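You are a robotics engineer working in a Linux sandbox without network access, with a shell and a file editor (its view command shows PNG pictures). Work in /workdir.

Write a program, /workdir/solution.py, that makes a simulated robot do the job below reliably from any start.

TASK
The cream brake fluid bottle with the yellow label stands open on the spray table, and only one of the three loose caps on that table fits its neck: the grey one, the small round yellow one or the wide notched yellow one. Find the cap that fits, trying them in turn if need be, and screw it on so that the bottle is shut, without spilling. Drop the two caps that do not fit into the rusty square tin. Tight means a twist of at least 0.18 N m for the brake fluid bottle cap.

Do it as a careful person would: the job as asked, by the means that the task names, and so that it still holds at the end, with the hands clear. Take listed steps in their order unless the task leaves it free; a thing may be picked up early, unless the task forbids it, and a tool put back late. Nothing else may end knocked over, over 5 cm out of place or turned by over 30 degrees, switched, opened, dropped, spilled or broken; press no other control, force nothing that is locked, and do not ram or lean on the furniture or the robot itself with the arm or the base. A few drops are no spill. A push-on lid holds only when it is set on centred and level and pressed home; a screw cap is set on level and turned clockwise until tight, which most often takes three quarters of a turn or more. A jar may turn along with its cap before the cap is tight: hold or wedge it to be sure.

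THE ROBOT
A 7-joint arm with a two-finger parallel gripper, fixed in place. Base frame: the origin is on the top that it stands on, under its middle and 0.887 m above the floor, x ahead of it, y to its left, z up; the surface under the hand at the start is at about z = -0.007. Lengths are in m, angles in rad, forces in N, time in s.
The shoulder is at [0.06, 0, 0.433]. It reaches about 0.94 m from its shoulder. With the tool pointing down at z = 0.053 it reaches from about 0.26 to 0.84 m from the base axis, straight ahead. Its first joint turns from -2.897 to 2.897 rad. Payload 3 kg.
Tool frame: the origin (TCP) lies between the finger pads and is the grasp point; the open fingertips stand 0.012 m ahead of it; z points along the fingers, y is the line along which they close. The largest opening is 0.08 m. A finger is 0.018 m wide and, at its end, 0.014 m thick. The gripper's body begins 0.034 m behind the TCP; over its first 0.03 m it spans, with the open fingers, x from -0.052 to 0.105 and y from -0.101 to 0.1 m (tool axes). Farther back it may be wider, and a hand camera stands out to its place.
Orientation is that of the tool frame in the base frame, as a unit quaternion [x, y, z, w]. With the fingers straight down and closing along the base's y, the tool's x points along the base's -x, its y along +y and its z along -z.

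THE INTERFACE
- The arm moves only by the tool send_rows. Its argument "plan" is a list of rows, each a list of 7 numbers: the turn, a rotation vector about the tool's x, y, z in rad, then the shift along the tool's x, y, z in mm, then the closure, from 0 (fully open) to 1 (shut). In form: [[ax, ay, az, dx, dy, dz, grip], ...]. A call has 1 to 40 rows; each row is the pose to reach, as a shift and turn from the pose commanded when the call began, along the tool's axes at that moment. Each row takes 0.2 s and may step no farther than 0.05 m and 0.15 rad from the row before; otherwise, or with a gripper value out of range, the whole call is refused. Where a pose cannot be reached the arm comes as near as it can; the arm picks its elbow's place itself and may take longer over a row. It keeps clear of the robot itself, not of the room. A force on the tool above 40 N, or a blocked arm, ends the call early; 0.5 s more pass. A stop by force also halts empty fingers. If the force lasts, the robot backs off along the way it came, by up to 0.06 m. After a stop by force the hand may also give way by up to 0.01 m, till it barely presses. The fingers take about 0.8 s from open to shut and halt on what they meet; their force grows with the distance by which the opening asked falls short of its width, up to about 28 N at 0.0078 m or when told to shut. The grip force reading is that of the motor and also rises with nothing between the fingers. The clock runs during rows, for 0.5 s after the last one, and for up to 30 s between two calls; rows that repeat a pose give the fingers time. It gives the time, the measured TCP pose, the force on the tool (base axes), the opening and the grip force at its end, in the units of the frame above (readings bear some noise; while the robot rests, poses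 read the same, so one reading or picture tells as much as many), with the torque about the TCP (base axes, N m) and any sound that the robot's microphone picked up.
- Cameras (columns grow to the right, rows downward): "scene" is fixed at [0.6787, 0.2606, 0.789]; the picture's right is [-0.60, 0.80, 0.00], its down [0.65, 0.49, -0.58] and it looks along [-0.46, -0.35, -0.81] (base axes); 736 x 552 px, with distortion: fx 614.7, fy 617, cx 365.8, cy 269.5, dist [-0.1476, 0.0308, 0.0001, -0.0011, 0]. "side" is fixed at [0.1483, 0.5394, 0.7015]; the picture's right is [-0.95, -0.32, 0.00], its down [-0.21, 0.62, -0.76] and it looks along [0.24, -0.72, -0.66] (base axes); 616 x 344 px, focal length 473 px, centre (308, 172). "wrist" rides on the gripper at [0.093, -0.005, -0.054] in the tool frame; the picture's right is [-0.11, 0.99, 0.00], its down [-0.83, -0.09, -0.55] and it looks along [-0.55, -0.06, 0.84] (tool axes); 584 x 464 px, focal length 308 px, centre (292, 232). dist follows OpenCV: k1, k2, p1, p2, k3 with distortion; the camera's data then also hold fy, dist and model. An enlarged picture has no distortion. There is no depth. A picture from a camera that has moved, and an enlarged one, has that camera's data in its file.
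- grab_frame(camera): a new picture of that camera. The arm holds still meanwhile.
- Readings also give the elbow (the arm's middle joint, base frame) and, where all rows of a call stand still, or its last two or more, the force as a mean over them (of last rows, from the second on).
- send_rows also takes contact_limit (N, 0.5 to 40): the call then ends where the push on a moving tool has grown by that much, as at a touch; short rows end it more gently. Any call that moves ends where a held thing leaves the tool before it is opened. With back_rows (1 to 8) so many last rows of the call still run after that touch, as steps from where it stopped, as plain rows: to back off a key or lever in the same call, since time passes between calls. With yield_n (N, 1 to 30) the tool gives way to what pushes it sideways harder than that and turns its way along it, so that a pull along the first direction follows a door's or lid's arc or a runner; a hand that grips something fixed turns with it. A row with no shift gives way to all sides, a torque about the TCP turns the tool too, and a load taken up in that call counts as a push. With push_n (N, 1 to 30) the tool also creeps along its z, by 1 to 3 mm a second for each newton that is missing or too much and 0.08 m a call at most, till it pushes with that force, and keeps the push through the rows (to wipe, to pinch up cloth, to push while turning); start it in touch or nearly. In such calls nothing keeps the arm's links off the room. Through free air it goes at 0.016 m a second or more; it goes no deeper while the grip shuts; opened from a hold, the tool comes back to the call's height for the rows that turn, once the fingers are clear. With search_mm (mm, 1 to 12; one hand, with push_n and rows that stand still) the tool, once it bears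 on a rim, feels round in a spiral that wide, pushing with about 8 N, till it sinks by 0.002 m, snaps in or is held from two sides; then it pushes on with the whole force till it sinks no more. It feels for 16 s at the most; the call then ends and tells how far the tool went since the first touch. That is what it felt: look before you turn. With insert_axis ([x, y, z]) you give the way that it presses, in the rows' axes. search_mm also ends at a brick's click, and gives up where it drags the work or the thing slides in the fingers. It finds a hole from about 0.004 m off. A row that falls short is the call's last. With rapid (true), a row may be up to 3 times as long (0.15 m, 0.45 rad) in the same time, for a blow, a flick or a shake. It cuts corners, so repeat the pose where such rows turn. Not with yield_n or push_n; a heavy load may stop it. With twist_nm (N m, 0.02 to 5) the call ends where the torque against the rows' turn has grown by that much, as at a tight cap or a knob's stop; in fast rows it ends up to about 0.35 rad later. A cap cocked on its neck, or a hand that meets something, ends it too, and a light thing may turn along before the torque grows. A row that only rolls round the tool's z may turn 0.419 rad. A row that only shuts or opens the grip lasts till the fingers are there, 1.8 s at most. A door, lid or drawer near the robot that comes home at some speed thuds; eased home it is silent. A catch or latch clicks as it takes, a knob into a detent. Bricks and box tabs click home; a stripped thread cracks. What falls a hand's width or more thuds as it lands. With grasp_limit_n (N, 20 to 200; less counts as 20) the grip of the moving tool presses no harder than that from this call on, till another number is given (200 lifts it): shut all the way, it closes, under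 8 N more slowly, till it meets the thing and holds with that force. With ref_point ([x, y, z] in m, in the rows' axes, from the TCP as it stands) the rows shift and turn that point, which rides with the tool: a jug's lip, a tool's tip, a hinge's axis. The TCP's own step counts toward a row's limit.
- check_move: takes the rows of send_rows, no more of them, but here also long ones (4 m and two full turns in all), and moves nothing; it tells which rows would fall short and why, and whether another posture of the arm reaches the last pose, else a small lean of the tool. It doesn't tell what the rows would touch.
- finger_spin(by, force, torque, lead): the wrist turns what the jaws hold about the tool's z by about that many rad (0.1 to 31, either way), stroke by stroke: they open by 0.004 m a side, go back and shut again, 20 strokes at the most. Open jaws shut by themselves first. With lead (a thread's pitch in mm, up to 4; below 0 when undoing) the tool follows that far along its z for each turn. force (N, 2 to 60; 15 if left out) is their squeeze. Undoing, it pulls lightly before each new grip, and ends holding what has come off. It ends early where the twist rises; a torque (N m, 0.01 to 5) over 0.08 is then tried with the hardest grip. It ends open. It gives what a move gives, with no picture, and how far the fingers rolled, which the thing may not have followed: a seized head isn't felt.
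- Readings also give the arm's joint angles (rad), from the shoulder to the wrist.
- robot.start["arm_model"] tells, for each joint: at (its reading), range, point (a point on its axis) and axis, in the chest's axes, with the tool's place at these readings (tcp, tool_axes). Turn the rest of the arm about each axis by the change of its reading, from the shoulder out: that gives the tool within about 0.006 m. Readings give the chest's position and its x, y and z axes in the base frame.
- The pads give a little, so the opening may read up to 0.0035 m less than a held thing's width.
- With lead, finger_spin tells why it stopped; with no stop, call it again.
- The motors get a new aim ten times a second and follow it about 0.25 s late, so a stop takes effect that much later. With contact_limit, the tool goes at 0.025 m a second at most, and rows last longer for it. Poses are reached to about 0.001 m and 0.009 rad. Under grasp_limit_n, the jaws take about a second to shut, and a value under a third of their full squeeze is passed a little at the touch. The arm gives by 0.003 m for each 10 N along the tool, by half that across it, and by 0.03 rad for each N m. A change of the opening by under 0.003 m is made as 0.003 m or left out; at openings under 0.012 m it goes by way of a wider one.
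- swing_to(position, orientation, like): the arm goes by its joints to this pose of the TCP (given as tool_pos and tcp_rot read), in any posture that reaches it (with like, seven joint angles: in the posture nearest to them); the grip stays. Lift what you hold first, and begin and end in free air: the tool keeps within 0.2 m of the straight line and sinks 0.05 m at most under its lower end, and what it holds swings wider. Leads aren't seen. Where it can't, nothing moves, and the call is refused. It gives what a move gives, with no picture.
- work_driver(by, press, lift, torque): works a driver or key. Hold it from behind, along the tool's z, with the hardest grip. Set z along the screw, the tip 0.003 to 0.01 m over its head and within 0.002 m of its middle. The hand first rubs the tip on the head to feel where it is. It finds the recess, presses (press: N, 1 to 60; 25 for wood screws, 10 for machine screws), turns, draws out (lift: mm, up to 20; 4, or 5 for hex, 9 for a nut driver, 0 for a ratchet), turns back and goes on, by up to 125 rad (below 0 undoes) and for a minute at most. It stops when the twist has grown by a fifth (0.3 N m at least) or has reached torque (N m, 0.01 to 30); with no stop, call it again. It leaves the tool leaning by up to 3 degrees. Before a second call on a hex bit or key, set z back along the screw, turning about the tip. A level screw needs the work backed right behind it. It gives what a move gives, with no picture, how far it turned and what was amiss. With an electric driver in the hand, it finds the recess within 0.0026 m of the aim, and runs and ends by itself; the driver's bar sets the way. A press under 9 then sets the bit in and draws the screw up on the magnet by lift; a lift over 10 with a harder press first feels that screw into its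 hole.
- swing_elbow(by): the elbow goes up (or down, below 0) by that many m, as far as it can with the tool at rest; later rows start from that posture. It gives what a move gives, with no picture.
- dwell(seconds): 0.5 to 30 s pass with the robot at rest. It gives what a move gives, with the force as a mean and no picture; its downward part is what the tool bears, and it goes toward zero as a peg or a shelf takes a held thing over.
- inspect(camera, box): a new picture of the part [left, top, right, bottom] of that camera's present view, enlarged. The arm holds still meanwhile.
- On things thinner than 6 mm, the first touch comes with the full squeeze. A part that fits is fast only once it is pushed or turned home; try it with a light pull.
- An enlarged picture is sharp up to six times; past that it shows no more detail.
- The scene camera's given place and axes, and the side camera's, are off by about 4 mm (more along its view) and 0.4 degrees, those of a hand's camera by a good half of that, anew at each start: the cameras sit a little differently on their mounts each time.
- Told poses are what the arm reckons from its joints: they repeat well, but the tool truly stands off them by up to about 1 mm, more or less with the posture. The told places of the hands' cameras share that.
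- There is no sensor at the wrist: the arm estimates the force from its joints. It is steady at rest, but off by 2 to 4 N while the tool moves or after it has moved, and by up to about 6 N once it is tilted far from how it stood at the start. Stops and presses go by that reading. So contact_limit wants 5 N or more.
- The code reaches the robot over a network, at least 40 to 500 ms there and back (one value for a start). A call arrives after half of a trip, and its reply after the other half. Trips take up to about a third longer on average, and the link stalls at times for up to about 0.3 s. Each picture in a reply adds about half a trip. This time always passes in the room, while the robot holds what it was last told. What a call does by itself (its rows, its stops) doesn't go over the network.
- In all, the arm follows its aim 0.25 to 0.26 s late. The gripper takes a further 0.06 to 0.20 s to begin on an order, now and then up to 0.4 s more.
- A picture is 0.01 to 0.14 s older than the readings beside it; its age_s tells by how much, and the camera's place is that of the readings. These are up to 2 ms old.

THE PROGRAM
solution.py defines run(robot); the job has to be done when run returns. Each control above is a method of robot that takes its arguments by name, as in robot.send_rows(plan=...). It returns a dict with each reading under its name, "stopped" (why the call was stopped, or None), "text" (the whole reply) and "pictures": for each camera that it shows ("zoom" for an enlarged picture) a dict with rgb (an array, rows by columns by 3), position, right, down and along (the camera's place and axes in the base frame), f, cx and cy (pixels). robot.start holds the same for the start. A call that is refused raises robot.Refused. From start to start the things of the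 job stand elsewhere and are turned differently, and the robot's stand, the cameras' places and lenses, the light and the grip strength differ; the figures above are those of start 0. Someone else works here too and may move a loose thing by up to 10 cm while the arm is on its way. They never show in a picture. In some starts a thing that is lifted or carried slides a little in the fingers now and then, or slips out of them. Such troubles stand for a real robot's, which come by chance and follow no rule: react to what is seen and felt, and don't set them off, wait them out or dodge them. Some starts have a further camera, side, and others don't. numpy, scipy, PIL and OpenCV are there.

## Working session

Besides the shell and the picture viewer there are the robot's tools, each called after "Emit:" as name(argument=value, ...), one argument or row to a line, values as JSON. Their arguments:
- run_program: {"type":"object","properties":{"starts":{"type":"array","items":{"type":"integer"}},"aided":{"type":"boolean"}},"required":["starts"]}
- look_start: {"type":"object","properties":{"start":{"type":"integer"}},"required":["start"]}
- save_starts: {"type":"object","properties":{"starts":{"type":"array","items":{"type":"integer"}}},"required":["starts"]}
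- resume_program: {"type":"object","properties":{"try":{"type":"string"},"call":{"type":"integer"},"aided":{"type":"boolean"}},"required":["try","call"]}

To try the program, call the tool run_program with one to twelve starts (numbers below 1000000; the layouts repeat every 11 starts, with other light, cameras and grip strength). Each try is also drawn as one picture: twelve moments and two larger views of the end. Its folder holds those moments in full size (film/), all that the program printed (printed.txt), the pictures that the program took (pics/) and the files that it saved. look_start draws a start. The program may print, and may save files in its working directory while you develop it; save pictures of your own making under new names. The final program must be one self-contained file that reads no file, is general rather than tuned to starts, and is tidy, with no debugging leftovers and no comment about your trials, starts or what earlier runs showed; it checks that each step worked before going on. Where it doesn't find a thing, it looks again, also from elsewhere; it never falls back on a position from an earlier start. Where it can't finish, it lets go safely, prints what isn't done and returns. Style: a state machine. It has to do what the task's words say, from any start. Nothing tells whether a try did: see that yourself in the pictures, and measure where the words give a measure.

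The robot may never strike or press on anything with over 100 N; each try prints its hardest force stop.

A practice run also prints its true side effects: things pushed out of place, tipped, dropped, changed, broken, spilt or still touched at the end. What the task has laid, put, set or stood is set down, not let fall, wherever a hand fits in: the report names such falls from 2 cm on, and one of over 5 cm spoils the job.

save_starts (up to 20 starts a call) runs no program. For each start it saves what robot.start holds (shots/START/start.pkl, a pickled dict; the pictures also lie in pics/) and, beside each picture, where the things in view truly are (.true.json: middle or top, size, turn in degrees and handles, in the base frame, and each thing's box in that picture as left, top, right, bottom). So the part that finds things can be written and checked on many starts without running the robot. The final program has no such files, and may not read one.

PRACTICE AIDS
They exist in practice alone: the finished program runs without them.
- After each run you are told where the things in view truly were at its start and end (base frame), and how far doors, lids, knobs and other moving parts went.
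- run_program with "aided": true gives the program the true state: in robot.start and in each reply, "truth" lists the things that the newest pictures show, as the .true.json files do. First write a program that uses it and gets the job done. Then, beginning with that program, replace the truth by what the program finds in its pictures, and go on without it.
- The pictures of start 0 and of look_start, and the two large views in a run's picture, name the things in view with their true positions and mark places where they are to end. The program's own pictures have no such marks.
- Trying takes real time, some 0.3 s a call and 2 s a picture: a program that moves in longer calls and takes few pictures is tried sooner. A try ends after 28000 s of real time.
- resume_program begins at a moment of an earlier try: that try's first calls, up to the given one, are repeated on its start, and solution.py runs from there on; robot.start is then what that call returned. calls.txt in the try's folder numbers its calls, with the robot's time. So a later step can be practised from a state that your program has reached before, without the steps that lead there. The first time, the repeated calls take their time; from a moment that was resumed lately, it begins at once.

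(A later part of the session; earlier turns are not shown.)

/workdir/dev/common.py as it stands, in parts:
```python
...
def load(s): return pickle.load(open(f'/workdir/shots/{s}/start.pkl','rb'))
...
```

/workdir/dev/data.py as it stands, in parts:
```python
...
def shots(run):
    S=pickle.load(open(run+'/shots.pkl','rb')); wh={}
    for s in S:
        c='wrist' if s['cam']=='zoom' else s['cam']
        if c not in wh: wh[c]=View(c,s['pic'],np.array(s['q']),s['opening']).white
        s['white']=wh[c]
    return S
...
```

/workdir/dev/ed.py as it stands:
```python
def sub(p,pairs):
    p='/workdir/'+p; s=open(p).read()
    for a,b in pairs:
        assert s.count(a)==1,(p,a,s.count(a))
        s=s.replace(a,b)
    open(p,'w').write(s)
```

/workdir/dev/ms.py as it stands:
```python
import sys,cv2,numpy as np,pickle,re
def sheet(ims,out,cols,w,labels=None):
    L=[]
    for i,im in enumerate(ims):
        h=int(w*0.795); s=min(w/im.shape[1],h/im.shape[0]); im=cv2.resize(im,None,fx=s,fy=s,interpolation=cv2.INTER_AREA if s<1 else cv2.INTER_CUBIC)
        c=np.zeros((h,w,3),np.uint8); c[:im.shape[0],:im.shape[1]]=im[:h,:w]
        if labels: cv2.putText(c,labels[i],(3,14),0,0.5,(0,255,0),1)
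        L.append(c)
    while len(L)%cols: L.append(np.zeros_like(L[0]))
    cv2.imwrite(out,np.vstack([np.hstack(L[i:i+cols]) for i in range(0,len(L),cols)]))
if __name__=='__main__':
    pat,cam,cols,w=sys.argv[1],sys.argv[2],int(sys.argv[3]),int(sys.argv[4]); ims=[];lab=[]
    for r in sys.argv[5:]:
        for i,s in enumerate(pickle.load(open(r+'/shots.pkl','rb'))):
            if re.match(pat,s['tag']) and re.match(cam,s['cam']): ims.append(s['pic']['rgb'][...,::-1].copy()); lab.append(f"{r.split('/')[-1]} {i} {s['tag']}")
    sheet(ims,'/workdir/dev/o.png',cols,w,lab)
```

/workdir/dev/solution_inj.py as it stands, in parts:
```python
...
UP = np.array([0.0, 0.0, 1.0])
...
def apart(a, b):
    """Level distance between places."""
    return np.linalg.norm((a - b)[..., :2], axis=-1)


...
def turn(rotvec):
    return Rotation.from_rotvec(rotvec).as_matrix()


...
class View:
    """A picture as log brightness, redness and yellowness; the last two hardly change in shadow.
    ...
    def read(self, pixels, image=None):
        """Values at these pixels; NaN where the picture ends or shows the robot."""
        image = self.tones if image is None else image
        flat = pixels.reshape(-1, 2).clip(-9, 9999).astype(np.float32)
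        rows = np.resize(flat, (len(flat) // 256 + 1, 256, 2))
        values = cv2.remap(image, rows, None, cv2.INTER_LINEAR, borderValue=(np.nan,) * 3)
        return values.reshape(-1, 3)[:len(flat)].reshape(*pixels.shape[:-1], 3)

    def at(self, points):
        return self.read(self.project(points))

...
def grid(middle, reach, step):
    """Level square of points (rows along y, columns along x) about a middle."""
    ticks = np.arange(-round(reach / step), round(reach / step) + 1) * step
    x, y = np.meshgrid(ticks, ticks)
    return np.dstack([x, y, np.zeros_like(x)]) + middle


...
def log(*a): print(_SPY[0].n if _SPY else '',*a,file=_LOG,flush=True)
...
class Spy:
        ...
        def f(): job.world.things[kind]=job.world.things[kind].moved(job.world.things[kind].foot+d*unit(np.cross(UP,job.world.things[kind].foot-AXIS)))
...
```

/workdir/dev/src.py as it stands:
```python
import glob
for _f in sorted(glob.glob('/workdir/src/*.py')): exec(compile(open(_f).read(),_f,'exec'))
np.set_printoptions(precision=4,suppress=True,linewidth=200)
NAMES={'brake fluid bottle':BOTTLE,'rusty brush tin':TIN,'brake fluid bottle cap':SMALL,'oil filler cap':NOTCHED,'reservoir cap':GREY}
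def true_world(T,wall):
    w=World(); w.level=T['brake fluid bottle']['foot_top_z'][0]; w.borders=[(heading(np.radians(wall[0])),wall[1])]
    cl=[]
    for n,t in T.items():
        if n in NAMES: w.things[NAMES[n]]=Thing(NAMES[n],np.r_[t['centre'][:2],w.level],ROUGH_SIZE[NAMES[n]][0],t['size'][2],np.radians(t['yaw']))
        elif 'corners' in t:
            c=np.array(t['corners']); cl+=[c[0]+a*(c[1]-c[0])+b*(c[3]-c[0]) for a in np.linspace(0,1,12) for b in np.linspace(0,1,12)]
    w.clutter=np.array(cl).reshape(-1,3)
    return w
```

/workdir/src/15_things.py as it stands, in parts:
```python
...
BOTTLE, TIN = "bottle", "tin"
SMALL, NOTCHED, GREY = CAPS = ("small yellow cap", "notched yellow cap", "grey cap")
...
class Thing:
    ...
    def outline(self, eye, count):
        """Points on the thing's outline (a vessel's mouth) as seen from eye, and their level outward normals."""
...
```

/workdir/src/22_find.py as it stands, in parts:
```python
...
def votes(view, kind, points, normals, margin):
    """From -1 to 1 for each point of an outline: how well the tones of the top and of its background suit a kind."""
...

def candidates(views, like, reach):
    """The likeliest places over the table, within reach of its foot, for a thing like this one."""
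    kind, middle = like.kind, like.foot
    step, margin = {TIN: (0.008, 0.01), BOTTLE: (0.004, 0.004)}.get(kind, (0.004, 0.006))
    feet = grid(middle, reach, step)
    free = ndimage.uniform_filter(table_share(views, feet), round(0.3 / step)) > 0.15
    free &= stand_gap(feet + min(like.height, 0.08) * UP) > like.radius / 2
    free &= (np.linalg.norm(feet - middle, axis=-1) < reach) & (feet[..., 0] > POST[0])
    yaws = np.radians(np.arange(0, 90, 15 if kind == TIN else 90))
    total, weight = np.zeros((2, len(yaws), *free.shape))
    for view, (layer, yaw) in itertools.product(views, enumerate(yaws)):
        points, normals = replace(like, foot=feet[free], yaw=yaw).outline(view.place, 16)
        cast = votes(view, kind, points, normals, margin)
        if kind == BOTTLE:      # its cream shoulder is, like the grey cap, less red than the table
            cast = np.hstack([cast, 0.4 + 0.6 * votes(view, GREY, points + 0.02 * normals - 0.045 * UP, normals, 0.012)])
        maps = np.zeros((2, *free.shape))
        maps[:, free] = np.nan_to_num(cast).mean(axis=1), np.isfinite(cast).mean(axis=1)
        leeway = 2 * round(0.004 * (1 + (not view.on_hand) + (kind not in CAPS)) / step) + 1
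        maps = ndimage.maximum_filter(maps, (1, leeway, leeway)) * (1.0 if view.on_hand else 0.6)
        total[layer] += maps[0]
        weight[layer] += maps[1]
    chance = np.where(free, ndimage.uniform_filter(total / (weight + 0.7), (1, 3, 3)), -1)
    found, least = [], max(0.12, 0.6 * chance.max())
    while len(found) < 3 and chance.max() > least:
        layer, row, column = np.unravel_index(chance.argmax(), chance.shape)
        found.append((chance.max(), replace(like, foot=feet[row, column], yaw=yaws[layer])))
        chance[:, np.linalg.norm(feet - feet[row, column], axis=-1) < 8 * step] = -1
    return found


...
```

View /workdir/dev/o.png

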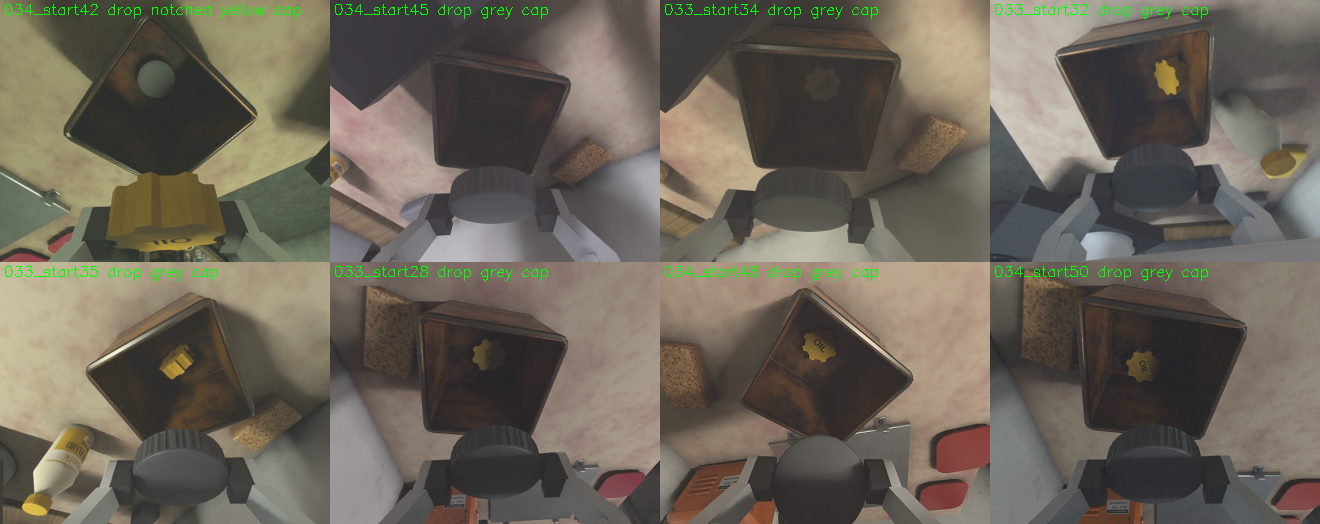

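```bash
cd /workdir/dev; cat data.py | head -40; cat > tin2.py <<'E'
import pickle,glob,sys,numpy as np,os
src=''.join(open(f).read() for f in sorted(glob.glob('../src/*.py'))); exec(src); log=lambda *a:None
rows=[]
for r in sorted(glob.glob('../runs/03[1-6]_*')):
    if not os.path.exists(r+'/shots.pkl'): continue
    S=pickle.load(open(r+'/shots.pkl','rb'))
    w=[s for s in S if s['cam']=='wrist']; white=View('wrist',w[0]['pic'],np.array(w[0]['q']),w[0]['opening']).white
    seen=set()
    for s in w[::-1]:
        if not s['tag'].startswith('drop') or s['tag'] in seen: continue
        seen.add(s['tag'])
        v=View('wrist',s['pic'],np.array(s['q']),s['opening'],white,s['mount']); T=s['T']; t=T['rusty brush tin']
        tin=Thing(TIN,np.array(t['centre'])-0.0625*UP,0.06,0.125,np.radians(t['yaw']))
        inside=[n[:3] for n in ('oil filler cap','reservoir cap') if apart(np.array(T[n]['centre']),tin.foot)<0.06 and T[n]['centre'][2]<0.05]
        tones=v.at(grid(np.zeros(3),0.05,0.002)@turn(UP*tin.yaw).T+tin.top)
        d=ndimage.median_filter(np.nan_to_num(tones-np.nanmedian(tones,axis=(0,1))),(7,7,1))
        rows.append((inside,r[8:],(d@(0.1,-0.7,1)).max(),(d@(0.0,-0.7,1)).max(),(d@(0.2,-1,-0.5)).max()))
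for x in sorted(rows,key=lambda x:(x[0],x[2])): print(x[0],x[1],'%.2f %.2f %.2f'%x[2:],end=' | ')
E
python3 tin2.py
```

```text
from src import *
import pickle,glob,time,sys
from ms import sheet
def shots(run):
    S=pickle.load(open(run+'/shots.pkl','rb')); wh={}
    for s in S:
        c='wrist' if s['cam']=='zoom' else s['cam']
        if c not in wh: wh[c]=View(c,s['pic'],np.array(s['q']),s['opening']).white
        s['white']=wh[c]
    return S
def mk(s,mount=None):
    c='wrist' if s['cam']=='zoom' else s['cam']
    return View(c,s['pic'],np.array(s['q']),s['opening'],s['white'],mount if c=='wrist' else None)
def tt(T):
    return {NAMES[n]:Thing(NAMES[n],np.r_[t['centre'][:2],t['foot_top_z'][0]],ROUGH_SIZE[NAMES[n]][0],t['size'][2],np.radians(t['yaw'])) for n,t in T.items() if n in NAMES}
OLD=[f'/workdir/runs/021_start{i}' for i in (12,14,15,16,17,19,21)]+['/workdir/runs/017_start0','/workdir/runs/017_start7']
def survey(run):
    S=shots(run); last=max(i for i,s in enumerate(S[:16]) if s['tag'].lower()=='survey')
    return [mk(s) for s in S[:last+1]],tt({**S[min(len(S)-1,last+17)]['T'],**S[last]['T']}),S[last]['T']
def draw(v,things=(),edges=None,gain=1.6):
    im=np.clip(v.rgb[...,::-1]*gain,0,255).astype(np.uint8).copy(); m=np.isnan(v.tones[...,0]); im[m]=(im[m]*0.7+(60,0,0)).astype(np.uint8)
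    for t in things:
        for p in v.project(t.outline(v.place,96)[0]): cv2.circle(im,tuple(np.round(p).astype(int).tolist()),1,(0,255,0),-1)
    if edges is not None:
        for p in v.project(edges[np.isfinite(edges[:,0])]): cv2.circle(im,tuple(np.round(p).astype(int).tolist()),1,(0,0,255),-1)
    return im
[] 034_start45 0.05 0.04 0.06 | [] 034_start45 0.07 0.06 0.11 | [] 036_start61 0.19 0.13 0.22 | [] 032_start7 0.24 0.17 0.43 | [] 031_start16 0.26 0.13 0.28 | [] 036_start57 0.28 0.23 0.25 | [] 034_start42 0.31 0.26 0.50 | [] 033_start33 0.34 0.28 0.27 | [] 036_start44 0.34 0.28 0.61 | [] 036_start58 0.40 0.31 0.33 | [] 036_start43 0.44 0.38 0.50 | [] 032_start31 0.45 0.40 0.52 | [] 036_start59 0.57 0.51 0.61 | [] 032_start23 0.57 0.51 0.09 | [] 032_start16 0.64 0.53 0.20 | [] 033_start34 0.65 0.53 0.09 | [] 034_start43 0.73 0.63 0.32 | [] 036_start60 0.76 0.64 0.24 | [] 033_start29 0.79 0.67 0.25 | [] 031_start20 0.84 0.74 0.13 | [] 033_start37 0.91 0.78 0.21 | [] 034_start38 0.92 0.82 0.24 | [] 033_start27 0.92 0.82 0.23 | [] 033_start35 0.95 0.81 0.35 | [] 036_start53 0.96 0.85 0.19 | [] 034_start50 0.97 0.85 0.34 | [] 032_start26 0.98 0.87 0.23 | [] 034_start51 0.99 0.85 0.22 | [] 034_start48 0.99 0.89 0.34 | [] 031_start0 1.06 0.91 0.27 | [] 031_start19 1.07 0.93 0.23 | [] 032_start19 1.07 0.93 0.24 | [] 033_start32 1.08 0.96 0.27 | [] 032_start28 1.11 0.95 0.26 | [] 033_start28 1.13 0.97 0.28 | [] 031_start15 1.15 1.01 0.19 | [] 034_start41 1.17 1.02 0.24 | [] 031_start7 1.27 1.11 0.27 | [] 033_start36 1.27 1.11 0.40 | [] 032_start24 1.28 1.13 0.33 | [] 032_start24 1.29 1.13 0.49 | [] 033_start30 1.37 1.21 0.27 | [] 031_start14 1.40 1.23 0.35 | [] 033_start22 1.40 1.25 0.22 | [] 032_start22 1.41 1.26 0.28 | [] 034_start47 1.42 1.27 0.38 | [] 031_start17 1.43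 1.28 0.39 | [] 034_start40 1.44 1.32 0.28 | [] 032_start21 1.47 1.32 0.32 | [] 032_start25 1.60 1.45 0.40 | [] 034_start39 1.61 1.46 0.36 | ['oil'] 033_start34 0.16 0.11 0.08 | ['oil'] 032_start23 0.22 0.20 0.12 | ['oil'] 032_start19 0.44 0.41 0.48 | ['oil'] 033_start30 0.45 0.45 0.47 | ['oil'] 033_start22 0.55 0.51 0.50 | ['oil'] 032_start16 0.70 0.54 0.28 | ['oil'] 033_start28 0.77 0.66 0.40 | ['oil'] 033_start49 0.77 0.61 0.38 | ['oil'] 034_start38 0.77 0.62 0.34 | ['oil'] 033_start33 0.81 0.72 0.38 | ['oil'] 033_start27 0.85 0.68 0.30 | ['oil'] 032_start28 0.89 0.76 0.39 | ['oil'] 031_start20 0.89 0.77 0.28 | ['oil'] 034_start41 0.90 0.79 0.46 | ['oil'] 034_start50 0.92 0.80 0.37 | ['oil'] 031_start0 0.94 0.82 0.36 | ['oil'] 032_start22 0.96 0.81 0.28 | ['oil'] 033_start29 0.97 0.82 0.47 | ['oil'] 031_start17 0.98 0.87 0.37 | ['oil'] 034_start40 0.99 0.88 0.53 | ['oil'] 034_start51 0.99 0.84 0.49 | ['oil'] 032_start21 1.01 0.86 0.33 | ['oil'] 031_start19 1.02 0.89 0.46 | ['oil'] 034_start48 1.08 0.95 0.50 | ['oil'] 033_start36 1.08 0.91 0.27 | ['oil'] 036_start58 1.09 0.92 0.59 | ['oil'] 033_start37 1.11 0.97 0.57 | ['oil'] 034_start39 1.11 1.00 0.43 | ['oil'] 034_start43 1.12 0.97 0.32 | ['oil'] 032_start26 1.20 1.06 0.60 | ['oil'] 033_start35 1.22 1.07 0.50 | ['oil'] 031_start14 1.32 1.14 0.60 | ['oil'] 031_start15 1.35 1.21 0.62 | ['oil'] 032_start25 1.35 1.20 0.53 | ['oil'] 033_start32 1.45 1.28 0.35 | ['res'] 032_start31 0.44 0.37 0.39 | ['res'] 032_start7 0.52 0.45 0.41 | ['res'] 034_start42 0.92 0.79 0.36 | 
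```

```bash
cd /workdir; cat > dev/sure.py <<'E'
import glob,re,sys,numpy as np,collections
first=collections.defaultdict(list); last=collections.defaultdict(list); conf=collections.defaultdict(list)
for r in sys.argv[1:]:
    try: L=open(r+'/log.txt').read().split('\n')
    except OSError: continue
    seen=set(); end={}
    for l in L:
        m=re.match(r'\d+ found 1.0 (\d+) ([a-z ]+) ([\d.]+) ',l)
        if m:
            k=m.group(2)
            if k not in seen: first[k].append((float(m.group(3)),r[5:].replace('_start',':'))); seen.add(k)
            end[k]=float(m.group(3))
        m=re.match(r'\d+ (confirm|inhand|shut|peck) ([\d.]+) (<\w+)?',l)
        if m: conf[m.group(1)+(m.group(3) or '')].append((float(m.group(2)),r[5:].replace('_start',':')))
    for k,v in end.items(): last[k].append((v,r[5:].replace('_start',':')))
for k in first: print('first',k,sorted(first[k])[:6])
for k in last: print('last',k,sorted(last[k])[:5] if 'cap' not in k else sorted(last[k])[-9:])
for k in conf: print(k,[x for x in sorted(conf[k]) if x[0]>0 or k=='inhand'][:7])
E
python3 dev/sure.py runs/03[2-6]_*
```

```text
first tin [(1.39, '032:23'), (1.92, '033:34'), (2.13, '036:56'), (2.38, '036:54'), (2.42, '034:45'), (2.44, '032:25')]
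first bottle [(1.59, '034:39'), (1.81, '034:41'), (1.93, '032:22'), (2.05, '034:50'), (2.1, '034:51'), (2.15, '036:57')]
first small yellow cap [(2.36, '034:51'), (2.5, '036:56'), (2.66, '034:50'), (2.8, '036:57'), (3.4, '032:31'), (3.44, '032:21')]
first notched yellow cap [(2.49, '036:55'), (2.85, '033:49'), (3.23, '033:22'), (3.49, '032:25'), (3.56, '033:29'), (3.71, '034:38')]
first grey cap [(1.52, '034:41'), (1.64, '036:52'), (1.67, '032:16'), (2.09, '036:59'), (2.24, '036:60'), (2.27, '033:30')]
last tin [(1.15, '033:34'), (1.43, '032:23'), (1.64, '034:45'), (1.8, '036:56'), (2.02, '032:16')]
last bottle [(1.68, '034:41'), (2.12, '034:38'), (2.35, '032:22'), (2.36, '033:33'), (2.36, '034:51')]
last small yellow cap [(6.11, '032:26'), (6.16, '036:55'), (6.18, '032:25'), (6.71, '033:30'), (6.72, '032:16'), (7.07, '033:37'), (7.12, '033:29'), (7.17, '033:34'), (7.28, '036:44')]
last notched yellow cap [(0.35, '036:60'), (0.36, '036:55'), (0.48, '036:44'), (0.51, '036:43'), (0.6, '036:57'), (1.02, '036:54'), (5.09, '036:56'), (5.2, '036:52'), (6.66, '034:46')]
last grey cap [(0.48, '034:45'), (0.52, '033:33'), (0.78, '032:23'), (0.94, '032:24'), (1.7, '036:53'), (2.22, '036:52'), (2.94, '036:56'), (3.47, '034:47'), (5.46, '034:46')]
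confirm<bottl [(0.9, '033:36'), (0.9, '036:58'), (0.96, '032:25'), (0.96, '034:38'), (0.98, '032:25'), (1.0, '032:16'), (1.0, '032:16')]
confirm<small [(0.71, '036:61'), (0.73, '032:28'), (0.78, '033:28'), (0.78, '034:50'), (0.8, '036:52'), (0.82, '034:39'), (0.82, '034:46')]
inhand [(0.0, '036:52'), (0.1, '032:28'), (0.1, '033:28'), (0.1, '034:39'), (0.12, '036:44'), (0.12, '036:58'), (0.13, '036:57')]
peck<bottl [(0.29, '034:47'), (0.37, '032:25'), (0.43, '034:47'), (0.44, '034:48'), (0.5, '034:47'), (0.56, '036:60'), (0.59, '032:26')]
shut<small [(0.43, '032:25'), (0.43, '034:39'), (0.73, '034:47'), (0.86, '032:23'), (0.88, '033:33'), (0.92, '032:22'), (0.96, '036:55')]
confirm<notch [(0.46, '034:42'), (0.5, '036:54'), (0.52, '034:42'), (0.52, '036:54'), (0.56, '036:54'), (0.56, '036:54'), (0.58, '034:42')]
confirm<tin [(0.44, '033:37'), (0.46, '032:7'), (0.47, '033:49'), (0.47, '036:58'), (0.49, '034:38'), (0.5, '032:21'), (0.5, '034:42')]
confirm<grey [(0.28, '033:37'), (0.33, '032:26'), (0.33, '036:59'), (0.35, '034:48'), (0.66, '036:61'), (0.69, '034:41'), (0.75, '036:44')]
```

```bash
cd /workdir; for r in 032_start24 032_start23 033_start33 034_start45; do dev/lg $r | grep "found 1.0" | tail -4 | grep -E "tin|grey|bottle"; done; cd dev; python3 - <<'E'
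import cv2,glob
from ms import sheet
fs=sorted(glob.glob('../runs/036_start52/pics/*zoom.png'))[-6:]
sheet([cv2.imread(f) for f in fs],'o.png',3,400,[f[-13:] for f in fs])
E
```

```text
271 found 1.0 7 tin 2.70 <tin [ 441.  -324.2    0.1   59.4  123.4   54.9]>
271 found 1.0 7 bottle 3.24 <bottl [ 187.4 -232.4    0.1   11.2  144.1   -0. ]>
271 found 1.0 7 grey cap 0.94 <grey  [531.4 502.2   0.1  27.   13.9   0. ]>
259 found 1.0 9 tin 1.43 <tin [ 27.2 310.7  -1.9  59.4 123.2  47.6]>
259 found 1.0 9 bottle 7.01 <bottl [418.6 241.8  -1.9  11.4 144.   -0. ]>
259 found 1.0 9 grey cap 0.78 <grey  [ -85.4 -654.6   -1.9   24.5   13.2   -0. ]>
257 found 1.0 7 tin 4.08 <tin [491.5  34.9  -6.4  61.  124.3  48.5]>
257 found 1.0 7 bottle 2.36 <bottl [389.6 -53.2  -6.4  11.3 145.    0. ]>
257 found 1.0 7 grey cap 0.52 <grey  [ 62.4 685.6  -6.4  24.9  13.5   0. ]>
402 found 1.0 8 tin 1.64 <tin [ 29.7 311.8  -1.9  59.6 131.1  47.4]>
402 found 1.0 8 bottle 5.82 <bottl [418.6 240.4  -1.9  11.4 145.    0. ]>
402 found 1.0 8 grey cap 0.48 <grey  [361.6 466.8  -1.9  26.4  13.6   0. ]>
```

View /workdir/dev/o.png

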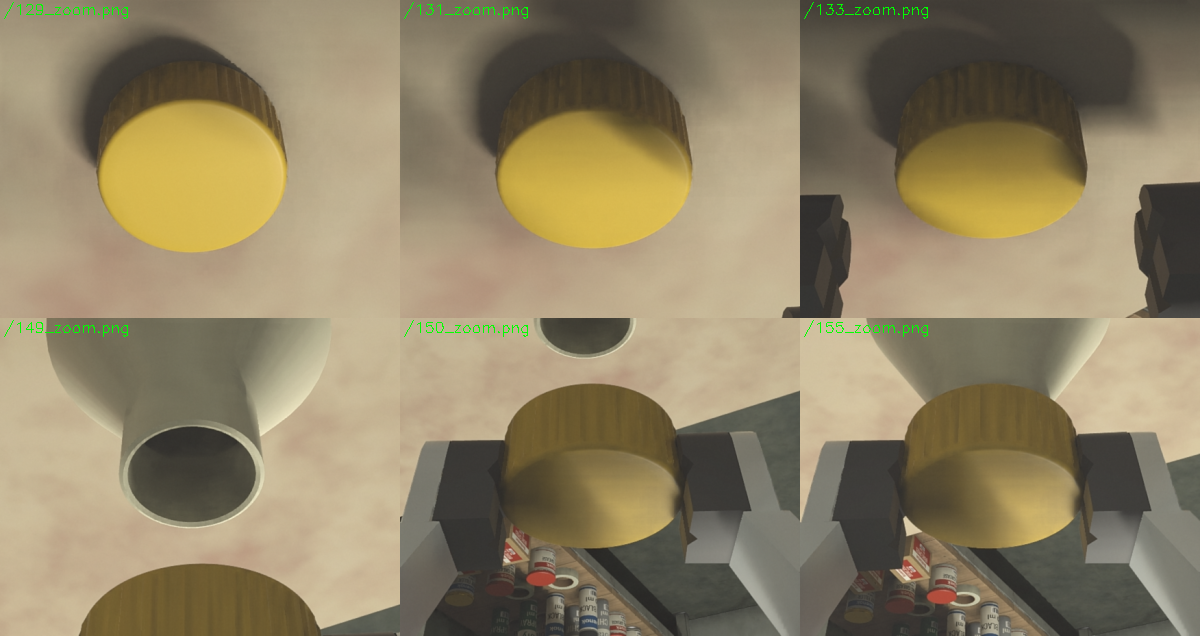

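```bash
cd /workdir/dev; python3 - <<'E'
import cv2,glob
from ms import sheet
fs=sorted(glob.glob('../runs/036_start52/pics/*zoom.png'))[-9:-6]
sheet([cv2.imread(f) for f in fs],'o.png',3,400,[f[-13:] for f in fs])
E
```

```text
(no output)
```

View /workdir/dev/o.png

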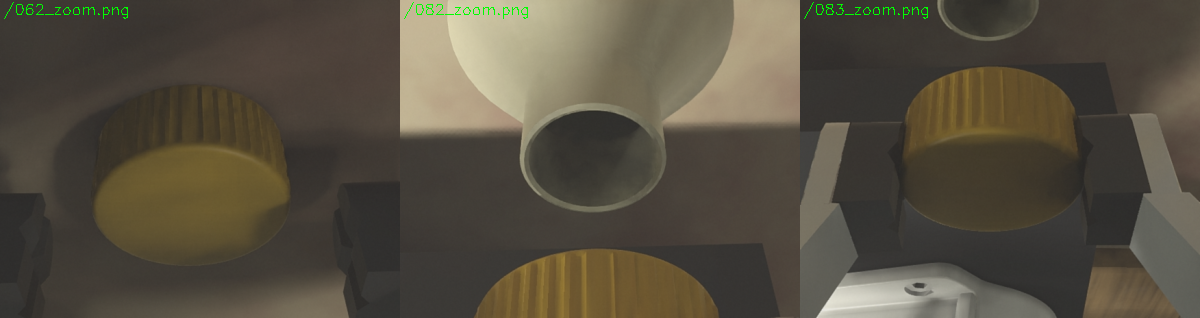

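```bash
cd /workdir; python3 - <<'E'
import sys; sys.path.insert(0,'dev')
from ed import sub
sub('src/22_find.py',[
('''def candidates(views, like, reach):''','''def poll(view, things, margin):
    """For a thing tried on many feet at once: the mean vote of each outline, and the share of it in view."""
    points, normals = things.outline(view.place, 16)
    cast = votes(view, things.kind, points, normals, margin)
    if things.kind == BOTTLE:       # its cream shoulder is, like the grey cap, less red than the table
        shoulder = points + 0.02 * normals - 0.045 * UP
        cast = np.hstack([cast, 0.4 + 0.6 * votes(view, GREY, shoulder, normals, 0.012)])
    return np.nan_to_num(cast).mean(axis=1), np.isfinite(cast).mean(axis=1)


def candidates(views, like, reach):'''),
('''    for view, (layer, yaw) in itertools.product(views, enumerate(yaws)):
        points, normals = replace(like, foot=feet[free], yaw=yaw).outline(view.place, 16)
        cast = votes(view, kind, points, normals, margin)
        if kind == BOTTLE:      # its cream shoulder is, like the grey cap, less red than the table
            cast = np.hstack([cast, 0.4 + 0.6 * votes(view, GREY, points + 0.02 * normals - 0.045 * UP, normals, 0.012)])
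        maps = np.zeros((2, *free.shape))
        maps[:, free] = np.nan_to_num(cast).mean(axis=1), np.isfinite(cast).mean(axis=1)
''','''    batches = np.array_split(feet[free], free.sum() // 5000 + 1)
    for view, (layer, yaw) in itertools.product(views, enumerate(yaws)):
        maps = np.zeros((2, *free.shape))
        maps[:, free] = np.hstack([poll(view, replace(like, foot=batch, yaw=yaw), margin) for batch in batches])
''')])
E
python3 dev/mem.py | tail -7; for s in 43 44 53 54 55 57 58 59 60 61; do echo "== $s"; dev/lg 036_start$s | grep -A1 INJECT | grep -v '^--' | sed -E 's/^[0-9]+ +//; s/ at drop.*//; s/INJECT (.).*cap/\1/; s/MOVED .* cap//' | paste - - ; done
```

```text
bottle cur/peak [32, 63] rss 107 9.5
small yellow cap cur/peak [32, 63] rss 105 10.8
notched yellow cap cur/peak [32, 63] rss 105 12.2
grey cap cur/peak [32, 63] rss 105 13.6
map cur/peak [33, 66] rss 118 13.7
station cur/peak [33, 89] rss 93 17.7
grasps cur/peak [33, 82] rss 122 18.5
== 43
n gap 13 speed 0.05 2	 [0.411, 0.072, 0.206] [0.287, -0.047, 0.013] 15
n gap 45 speed 0.09 1	 [0.461, 0.035, 0.206] [0.461, 0.073, 0.005] 0
g gap 52 speed 0.06 3	 [0.455, 0.013, 0.204] [0.341, -0.054, 0.022] 105
g gap 112 speed 0.15 3	 [0.46, -0.099, 0.204] [0.343, -0.199, 0.011] 162
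g gap 259 speed 0.10 3	 [0.348, -0.203, 0.203] [0.379, -0.157, 0.002] 180
== 44
n gap 53 speed 0.21 1	 [0.443, 0.149, 0.203] [0.454, 0.177, 0.003] 0
n gap 65 speed 0.12 1	 [0.451, 0.178, 0.203] [0.461, 0.155, 0.003] 0
n gap 105 speed 0.13 2	 [0.44, 0.176, 0.202] [0.588, 0.216, 0.018] 39
n gap 13 speed 0.13 3	 [0.574, 0.162, 0.206] [0.549, 0.115, 0.02] 91
g gap 82 speed 0.18 1	 [0.328, -0.04, 0.201] [0.241, 0.127, 0.008] 162
g gap 109 speed 0.11 1	 [0.385, 0.197, 0.201] [0.375, 0.154, 0.004] 8
g gap 2 speed 0.11 3	 [0.401, 0.13, 0.201] [0.324, 0.185, 0.012] 170
== 53
g gap 125 speed 0.05 3	 [0.484, -0.04, 0.217] [0.503, -0.011, 0.009] 173
g gap 110 speed 0.21 1	 [0.485, -0.033, 0.204] [0.522, -0.04, 0.029] 97
g gap 62 speed 0.05 3	 [0.508, 0.052, 0.207] [0.486, 0.077, 0.006] 180
== 54
n gap 19 speed 0.22 1	 [0.452, 0.08, 0.205] [0.689, 0.276, 0.028] 72
n gap 112 speed 0.20 2	== note notched yellow cap the cap slipped out of the fingers t=354
n gap 41 speed 0.09 3	 [0.601, 0.218, 0.206] [0.553, 0.21, 0.006] 180
n gap 3 speed 0.17 2	 [0.587, 0.218, 0.204] [0.66, 0.335, 0.023] 167
g gap 166 speed 0.20 3	 [0.39, -0.176, 0.204] [0.42, -0.073, 0.002] 0
g gap 63 speed 0.14 3	 [0.425, -0.05, 0.203] [0.148, -0.048, 0.027] 85
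== 55
n gap 266 speed 0.07 3	== note notched yellow cap the cap slipped out of the fingers t=318
g gap 70 speed 0.13 3	 [0.342, -0.046, 0.198] [0.632, 0.002, 0.004] 8
g gap 28 speed 0.09 2	 [0.628, 0.004, 0.2] [0.608, 0.042, 0.0] 0
g gap 10 speed 0.14 1	 [0.608, 0.042, 0.198] [0.811, 0.097, 0.028] 73
== 57
n gap 20 speed 0.22 3	 [0.444, -0.112, 0.213] [0.562, -0.055, 0.01] 0
n gap 141 speed 0.22 2	 [0.562, -0.054, 0.21] [0.528, -0.162, 0.01] 0
n gap 5 speed 0.10 3	 [0.507, -0.218, 0.21] [0.533, -0.183, 0.01] 179
n gap 29 speed 0.06 3	 [0.517, -0.22, 0.21] [0.498, -0.244, 0.01] 179
n gap 32 speed 0.05 2	== note notched yellow cap the cap slipped out of the fingers t=626
g gap 255 speed 0.09 3	 [0.094, -0.451, 0.229] [0.129, -0.476, 0.041] 7
== 58
n gap 49 speed 0.22 2	 [0.363, 0.227, 0.209] [0.298, 0.273, 0.008] 0
n gap 66 speed 0.14 1	 [0.292, 0.246, 0.207] [0.278, 0.26, 0.008] 0
n gap 32 speed 0.09 1	 [0.278, 0.258, 0.206] [0.278, 0.258, 0.008] 0
n gap 59 speed 0.18 1	 [0.293, 0.239, 0.204] [0.29, 0.24, 0.008] 0
n gap 24 speed 0.10 2	 [0.325, 0.273, 0.208] [0.297, 0.289, 0.008] 0
g gap 138 speed 0.16 3	 [0.341, 0.1, 0.199] [0.308, 0.188, 0.005] 0
g gap 122 speed 0.14 1	 [0.385, 0.246, 0.206] [0.452, 0.237, 0.008] 176
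g gap 89 speed 0.20 3	 [0.452, 0.236, 0.205] [0.372, 0.308, 0.006] 179
== 59
n gap 37 speed 0.21 2	 [0.229, 0.32, 0.205] [0.222, 0.398, 0.004] 0
n gap 61 speed 0.16 1	 [0.235, 0.368, 0.203] [0.241, 0.384, 0.004] 0
n gap 34 speed 0.10 2	 [0.241, 0.379, 0.205] [0.238, 0.422, 0.004] 0
g gap 159 speed 0.20 2	 [0.183, 0.215, 0.2] [0.243, 0.305, 0.001] 0
g gap 82 speed 0.22 1	 [0.242, 0.306, 0.202] [0.243, 0.31, 0.002] 0
g gap 65 speed 0.10 3	 [0.243, 0.324, 0.202] [0.221, 0.377, 0.016] 155
n gap 40 speed 0.22 1	== note notched yellow cap the cap slipped out of the fingers t=1042
n gap 20 speed 0.11 2	 [0.21, 0.525, 0.004] [0.212, 0.529, 0.003] 180
== 60
n gap 17 speed 0.07 3	 [0.449, 0.215, 0.204] [0.449, 0.237, 0.002] 1
n gap 33 speed 0.08 3	 [0.449, 0.237, 0.201] [0.427, 0.196, 0.001] 0
n gap 40 speed 0.16 1	 [0.44, 0.222, 0.2] [0.423, 0.206, 0.001] 0
n gap 18 speed 0.18 1	 [0.439, 0.236, 0.2] [0.465, 0.228, 0.002] 179
n gap 70 speed 0.22 1	== note notched yellow cap the cap slipped out of the fingers t=640
g gap 43 speed 0.18 1	== note grey cap the cap slipped out of the fingers t=731
== 61
n gap 6 speed 0.07 3	 [0.434, 0.053, 0.211] [0.506, 0.096, 0.027] 110
n gap 240 speed 0.16 3	 [0.64, 0.278, 0.37] [0.842, 0.111, 0.043] 52
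g gap 253 speed 0.07 3	 [0.318, -0.3, 0.201] [0.349, -0.251, 0.002] 2
g gap 55 speed 0.22 3	 [0.401, -0.216, 0.202] [0.468, -0.113, 0.001] 0
g gap 51 speed 0.14 1	 [0.469, -0.111, 0.201] [0.459, -0.044, 0.005] 169
```

```bash
cd /workdir; rm -rf runs/03[0-2]_*/pics runs/02*/pics; ./build
```

```text
1415 solution.py
```

Emit:
run_program(
  starts=[52,56,62,63,64,65,66,67,68,69,70,71],
  aided=true,
)

```text
start 52: the program ran to its end; ended at 361 s after 258 calls; force stops 1, the hardest at 45 N; side effects: none; picture: runs/037_start52/film.png
truly, at the start (base frame, m): brake fluid bottle middle [0.093, 0.317, 0.066], turned 137.0 degrees; reservoir cap middle [0.16, 0.038, 0.001], turned 10.0 degrees; rusty brush tin middle [0.263, 0.346, 0.056], turned 99.0 degrees; oil filler cap middle [0.156, 0.49, 0.004], turned 64.0 degrees; waxing sponge middle [0.437, 0.197, 0.011]; primer foam pad middle [0.42, -0.002, 0.011]
truly, at the end (base frame, m): brake fluid bottle middle [0.092, 0.315, 0.066], turned 122.0 degrees; reservoir cap middle [0.272, 0.37, 0.014], turned 25.0 degrees; rusty brush tin middle [0.262, 0.346, 0.056], turned 99.0 degrees; oil filler cap middle [0.237, 0.353, 0.006], turned 59.0 degrees; brake fluid bottle cap middle [0.092, 0.315, 0.136], turned -178.0 degrees

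start 56: the program ran to its end; ended at 323 s after 252 calls; force stops 0; side effects: none; picture: runs/037_start56/film.png
truly, at the start (base frame, m): brake fluid bottle middle [0.42, 0.241, 0.07], turned -95.0 degrees; reservoir cap middle [0.332, 0.285, 0.005], turned 123.0 degrees; rusty brush tin middle [0.027, 0.31, 0.06], turned -42.0 degrees; oil filler cap middle [0.25, 0.209, 0.008], turned 154.0 degrees; waxing sponge middle [0.182, 0.476, 0.015]; sanding block middle [-0.046, 0.524, 0.013], turned 33.0 degrees
truly, at the end (base frame, m): brake fluid bottle middle [0.418, 0.239, 0.07], turned -118.0 degrees; reservoir cap middle [0.055, 0.329, 0.007], turned 65.0 degrees; rusty brush tin middle [0.027, 0.311, 0.06], turned -42.0 degrees; oil filler cap middle [0.001, 0.298, 0.01], turned -153.0 degrees; brake fluid bottle cap middle [0.418, 0.239, 0.14], turned -137.0 degrees

start 62: the program ran to its end; ended at 404 s after 268 calls; force stops 0; side effects: none; picture: runs/037_start62/film.png
truly, at the start (base frame, m): brake fluid bottle middle [0.448, -0.285, 0.068], turned -83.0 degrees; reservoir cap middle [0.277, -0.153, 0.002], turned -41.0 degrees; rusty brush tin middle [0.49, -0.016, 0.058], turned 104.0 degrees; oil filler cap middle [0.294, 0.035, 0.005], turned 7.0 degrees; brake fluid bottle cap middle [0.301, -0.254, 0.002], turned -43.0 degrees; waxing sponge middle [0.245, -0.406, 0.013]
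truly, at the end (base frame, m): brake fluid bottle middle [0.446, -0.284, 0.068], turned -97.0 degrees; reservoir cap middle [0.431, 0.059, 0.004], turned 81.0 degrees; rusty brush tin middle [0.466, 0.033, 0.058], turned 98.0 degrees; oil filler cap middle [0.477, 0.033, 0.007], turned 6.0 degrees; brake fluid bottle cap middle [0.446, -0.284, 0.137], turned 110.0 degrees; waxing sponge middle [0.245, -0.406, 0.013]
truly, parts that move: spray table right drawer slides from 0 (shut) to 336 (open) mm: 0 at the start, 0 to 0 on the way, 0 at the end
setback: the tin has been moved

start 63: the program ran to its end; ended at 558 s after 295 calls; force stops 0; side effects: none; picture: runs/037_start63/film.png
truly, at the start (base frame, m): brake fluid bottle middle [0.093, 0.317, 0.066], turned 137.0 degrees; reservoir cap middle [0.16, 0.038, 0.001], turned 10.0 degrees; rusty brush tin middle [0.263, 0.346, 0.056], turned 99.0 degrees; oil filler cap middle [0.156, 0.49, 0.004], turned 64.0 degrees; waxing sponge middle [0.437, 0.197, 0.011]; primer foam pad middle [0.42, -0.002, 0.011]; sanding block middle [0.396, 0.342, 0.009], turned -80.0 degrees; brake fluid bottle cap middle [0.281, 0.006, 0.001], turned -46.0 degrees
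truly, at the end (base frame, m): brake fluid bottle middle [0.092, 0.317, 0.066], turned 118.0 degrees; reservoir cap middle [0.236, 0.31, 0.003], turned -142.0 degrees; rusty brush tin middle [0.263, 0.346, 0.056], turned 99.0 degrees; oil filler cap middle [0.266, 0.351, 0.021], turned -166.0 degrees; brake fluid bottle cap middle [0.092, 0.317, 0.136], turned -94.0 degrees
truly, parts that move: spray table right drawer slides from 0 (shut) to 336 (open) mm: 0 at the start, 0 to 0 on the way, 0 at the end; infrared lamp head turns from 0 (shut) to 65 (open) degrees: 65 at the start, 65 to 65 on the way, 65 at the end
setback: the notched yellow cap is not where it was

start 64: the program ran to its end; ended at 318 s after 244 calls; force stops 0; side effects: none; picture: runs/037_start64/film.png
truly, at the start (base frame, m): brake fluid bottle middle [0.551, 0.059, 0.071], turned 148.0 degrees; reservoir cap middle [0.272, -0.065, 0.006], turned -89.0 degrees; rusty brush tin middle [0.391, 0.161, 0.061], turned 64.0 degrees; oil filler cap middle [0.268, 0.051, 0.009], turned -61.0 degrees; waxing sponge middle [0.503, -0.159, 0.016]; brake fluid bottle cap middle [0.318, -0.213, 0.006], turned 0.0 degrees; primer foam pad middle [0.373, -0.311, 0.016]
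truly, at the end (base frame, m): brake fluid bottle middle [0.55, 0.058, 0.071], turned 138.0 degrees; reservoir cap middle [0.434, 0.186, 0.027], turned -14.0 degrees; rusty brush tin middle [0.391, 0.161, 0.061], turned 64.0 degrees; oil filler cap middle [0.39, 0.158, 0.011], turned -30.0 degrees

start 65: the program ran to its end; ended at 411 s after 267 calls; force stops 0; side effects: none; picture: runs/037_start65/film.png
truly, at the start (base frame, m): brake fluid bottle middle [0.485, 0.016, 0.068], turned 45.0 degrees; reservoir cap middle [0.243, -0.121, 0.002], turned -82.0 degrees; rusty brush tin middle [0.428, 0.182, 0.058], turned -38.0 degrees; oil filler cap middle [0.36, 0.063, 0.005], turned 13.0 degrees; primer foam pad middle [0.338, -0.351, 0.013]; waxing sponge middle [0.488, -0.217, 0.013]; brake fluid bottle cap middle [0.242, -0.203, 0.002], turned -20.0 degrees
truly, at the end (base frame, m): brake fluid bottle middle [0.483, 0.016, 0.068], turned 35.0 degrees; reservoir cap middle [0.525, 0.175, 0.02], turned -20.0 degrees; rusty brush tin middle [0.509, 0.172, 0.058], turned -38.0 degrees
truly, parts that move: spray table right drawer slides from 0 (shut) to 336 (open) mm: 0 at the start, 0 to 0 on the way, 0 at the end
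setback: the tin has been moved

start 66: the program ran to its end; ended at 318 s after 250 calls; force stops 0; side effects: none; picture: runs/037_start66/film.png
truly, at the start (base frame, m): brake fluid bottle middle [0.391, -0.054, 0.066], turned 56.0 degrees; reservoir cap middle [0.279, -0.032, 0.0], turned 11.0 degrees; rusty brush tin middle [0.492, 0.033, 0.056], turned 50.0 degrees; oil filler cap middle [0.421, 0.113, 0.003], turned 17.0 degrees; waxing sponge middle [0.446, -0.206, 0.011]; sanding block middle [0.727, 0.023, 0.008], turned -165.0 degrees; brake fluid bottle cap middle [0.261, -0.124, 0.0], turned 10.0 degrees
truly, at the end (base frame, m): brake fluid bottle middle [0.389, -0.053, 0.066], turned 44.0 degrees; reservoir cap middle [0.484, 0.03, 0.002], turned 46.0 degrees; rusty brush tin middle [0.492, 0.033, 0.056], turned 50.0 degrees; oil filler cap middle [0.508, 0.061, 0.021], turned -28.0 degrees; brake fluid bottle cap middle [0.389, -0.053, 0.136], turned 141.0 degrees

start 67: the program ran to its end; ended at 2790 s after 1331 calls; force stops 0; side effects: none; picture: runs/037_start67/film.png
truly, at the start (base frame, m): brake fluid bottle middle [0.42, 0.241, 0.07], turned -95.0 degrees; reservoir cap middle [0.332, 0.285, 0.005], turned 123.0 degrees; rusty brush tin middle [0.027, 0.31, 0.06], turned -42.0 degrees; oil filler cap middle [0.25, 0.209, 0.008], turned 154.0 degrees; waxing sponge middle [0.182, 0.476, 0.015]; primer foam pad middle [0.382, 0.471, 0.015]
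truly, at the end (base frame, m): brake fluid bottle middle [0.42, 0.241, 0.07], turned -95.0 degrees; reservoir cap middle [0.332, 0.285, 0.005], turned 123.0 degrees; rusty brush tin middle [0.027, 0.31, 0.06], turned -42.0 degrees; oil filler cap middle [0.25, 0.209, 0.008], turned 154.0 degrees
setback: the bottle's mouth could not be measured
setback: the bottle's mouth could not be measured
setback: the bottle's mouth could not be measured
setback: the bottle's mouth could not be measured
setback: the bottle's mouth could not be measured
setback: the bottle's mouth could not be measured
setback: the bottle's mouth could not be measured
setback: the bottle's mouth could not be measured
setback: the bottle's mouth could not be measured
setback: the bottle's mouth could not be measured
setback: the bottle's mouth could not be measured
setback: the bottle's mouth could not be measured
setback: the bottle's mouth could not be measured
setback: the bottle's mouth could not be measured
setback: the bottle's mouth could not be measured
setback: the bottle's mouth could not be measured
setback: the bottle's mouth could not be measured
setback: the bottle's mouth could not be measured
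setback: the bottle's mouth could not be measured
setback: the bottle's mouth could not be measured
setback: the bottle's mouth could not be measured
setback: the bottle's mouth could not be measured
setback: the bottle's mouth could not be measured
setback: the bottle's mouth could not be measured
setback: the bottle's mouth could not be measured
setback: the bottle's mouth could not be measured
setback: the bottle's mouth could not be measured
setback: the bottle's mouth could not be measured
setback: the bottle's mouth could not be measured
setback: the bottle's mouth could not be measured
setback: the bottle's mouth could not be measured
setback: the bottle's mouth could not be measured
setback: the bottle's mouth could not be measured
setback: the bottle's mouth could not be measured
setback: the bottle's mouth could not be measured
setback: the bottle's mouth could not be measured
Not done: the small yellow cap is not in the tin (the bottle's mouth could not be measured).
Not done: the notched yellow cap is not in the tin (the bottle's mouth could not be measured).
Not done: the grey cap is not in the tin (the bottle's mouth could not be measured).

start 68: the program ran to its end; ended at 339 s after 264 calls; force stops 0; side effects: none; picture: runs/037_start68/film.png
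truly, at the start (base frame, m): brake fluid bottle middle [0.19, -0.23, 0.072], turned 47.0 degrees; reservoir cap middle [0.022, -0.218, 0.007], turned -91.0 degrees; rusty brush tin middle [0.439, -0.324, 0.062], turned -35.0 degrees; oil filler cap middle [0.369, -0.043, 0.01], turned -11.0 degrees; waxing sponge middle [0.159, -0.489, 0.017]; primer foam pad middle [-0.041, -0.482, 0.017]; brake fluid bottle cap middle [0.027, -0.349, 0.007], turned -101.0 degrees
truly, at the end (base frame, m): brake fluid bottle middle [0.19, -0.231, 0.072], turned 26.0 degrees; reservoir cap middle [0.439, -0.323, 0.029], turned 4.0 degrees; rusty brush tin middle [0.439, -0.324, 0.062], turned -35.0 degrees; oil filler cap middle [0.44, -0.325, 0.012], turned -34.0 degrees; brake fluid bottle cap middle [0.19, -0.231, 0.142], turned 162.0 degrees
truly, parts that move: infrared lamp timer turns from 0 (shut) to 270 (open) degrees: -0 at the start, -0 to -0 on the way, -0 at the end

start 69: the program ran to its end; ended at 455 s after 320 calls; force stops 0; side effects: none; picture: runs/037_start69/film.png
truly, at the start (base frame, m): brake fluid bottle middle [0.343, 0.085, 0.07], turned 113.0 degrees; reservoir cap middle [0.186, -0.022, 0.005], turned -45.0 degrees; rusty brush tin middle [0.18, 0.338, 0.06], turned -144.0 degrees; oil filler cap middle [0.323, 0.195, 0.008], turned -99.0 degrees; primer foam pad middle [0.483, -0.05, 0.015]; waxing sponge middle [0.5, 0.149, 0.015]
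truly, at the end (base frame, m): brake fluid bottle middle [0.341, 0.086, 0.07], turned 97.0 degrees; rusty brush tin middle [0.18, 0.338, 0.06], turned -144.0 degrees; oil filler cap middle [0.166, 0.361, 0.01], turned 142.0 degrees; curing oven door middle [0.098, -0.54, 0.178], turned to 0.0 degrees (shut 0.0, open 105.0)
truly, parts that move: infrared lamp head turns from 0 (shut) to 65 (open) degrees: 65 at the start, 65 to 65 on the way, 65 at the end; curing oven door turns from 0 (shut) to 105 (open) degrees: 0 at the start, 0 to 0 on the way, 0 at the end
setback: the fingers missed the notched yellow cap
setback: stopped in row 7: the held thing left the tool; the commanded pose is now the measured one

start 70: the program ran to its end; ended at 372 s after 252 calls; force stops 0; side effects: none; picture: runs/037_start70/film.png
truly, at the start (base frame, m): brake fluid bottle middle [0.375, 0.271, 0.067], turned 128.0 degrees; reservoir cap middle [0.156, 0.187, 0.001], turned -45.0 degrees; rusty brush tin middle [0.212, 0.526, 0.057], turned -140.0 degrees; oil filler cap middle [0.229, 0.321, 0.004], turned 116.0 degrees; brake fluid bottle cap middle [0.302, 0.158, 0.001], turned 56.0 degrees; waxing sponge middle [0.489, 0.202, 0.012]; sanding block middle [0.445, 0.513, 0.009], turned -109.0 degrees
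truly, at the end (base frame, m): brake fluid bottle middle [0.374, 0.271, 0.067], turned 111.0 degrees; reservoir cap middle [0.206, 0.57, 0.022], turned -3.0 degrees; rusty brush tin middle [0.212, 0.526, 0.057], turned -140.0 degrees; oil filler cap middle [0.219, 0.525, 0.006], turned 125.0 degrees
truly, parts that move: spray table right drawer slides from 0 (shut) to 336 (open) mm: 0 at the start, 0 to 0 on the way, 0 at the end; spray table left drawer slides from 0 (shut) to 336 (open) mm: 0 at the start, 0 to 0 on the way, 0 at the end; infrared lamp timer turns from 0 (shut) to 270 (open) degrees: -0 at the start, -0 to -0 on the way, -0 at the end

start 71: the program ran to its end; ended at 305 s after 249 calls; force stops 0; side effects: none; picture: runs/037_start71/film.png
truly, at the start (base frame, m): brake fluid bottle middle [0.485, -0.046, 0.064], turned 164.0 degrees; reservoir cap middle [0.334, -0.009, -0.002], turned 19.0 degrees; rusty brush tin middle [0.352, 0.131, 0.054], turned -31.0 degrees; oil filler cap middle [0.485, 0.251, 0.001], turned -169.0 degrees
truly, at the end (base frame, m): brake fluid bottle middle [0.484, -0.046, 0.064], turned 145.0 degrees; reservoir cap middle [0.352, 0.124, 0.02], turned 77.0 degrees; rusty brush tin middle [0.352, 0.131, 0.054], turned -31.0 degrees; oil filler cap middle [0.356, 0.13, 0.003], turned -162.0 degrees
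truly, parts that move: infrared lamp timer turns from 0 (shut) to 270 (open) degrees: -0 at the start, -0 to -0 on the way, -0 at the end
```

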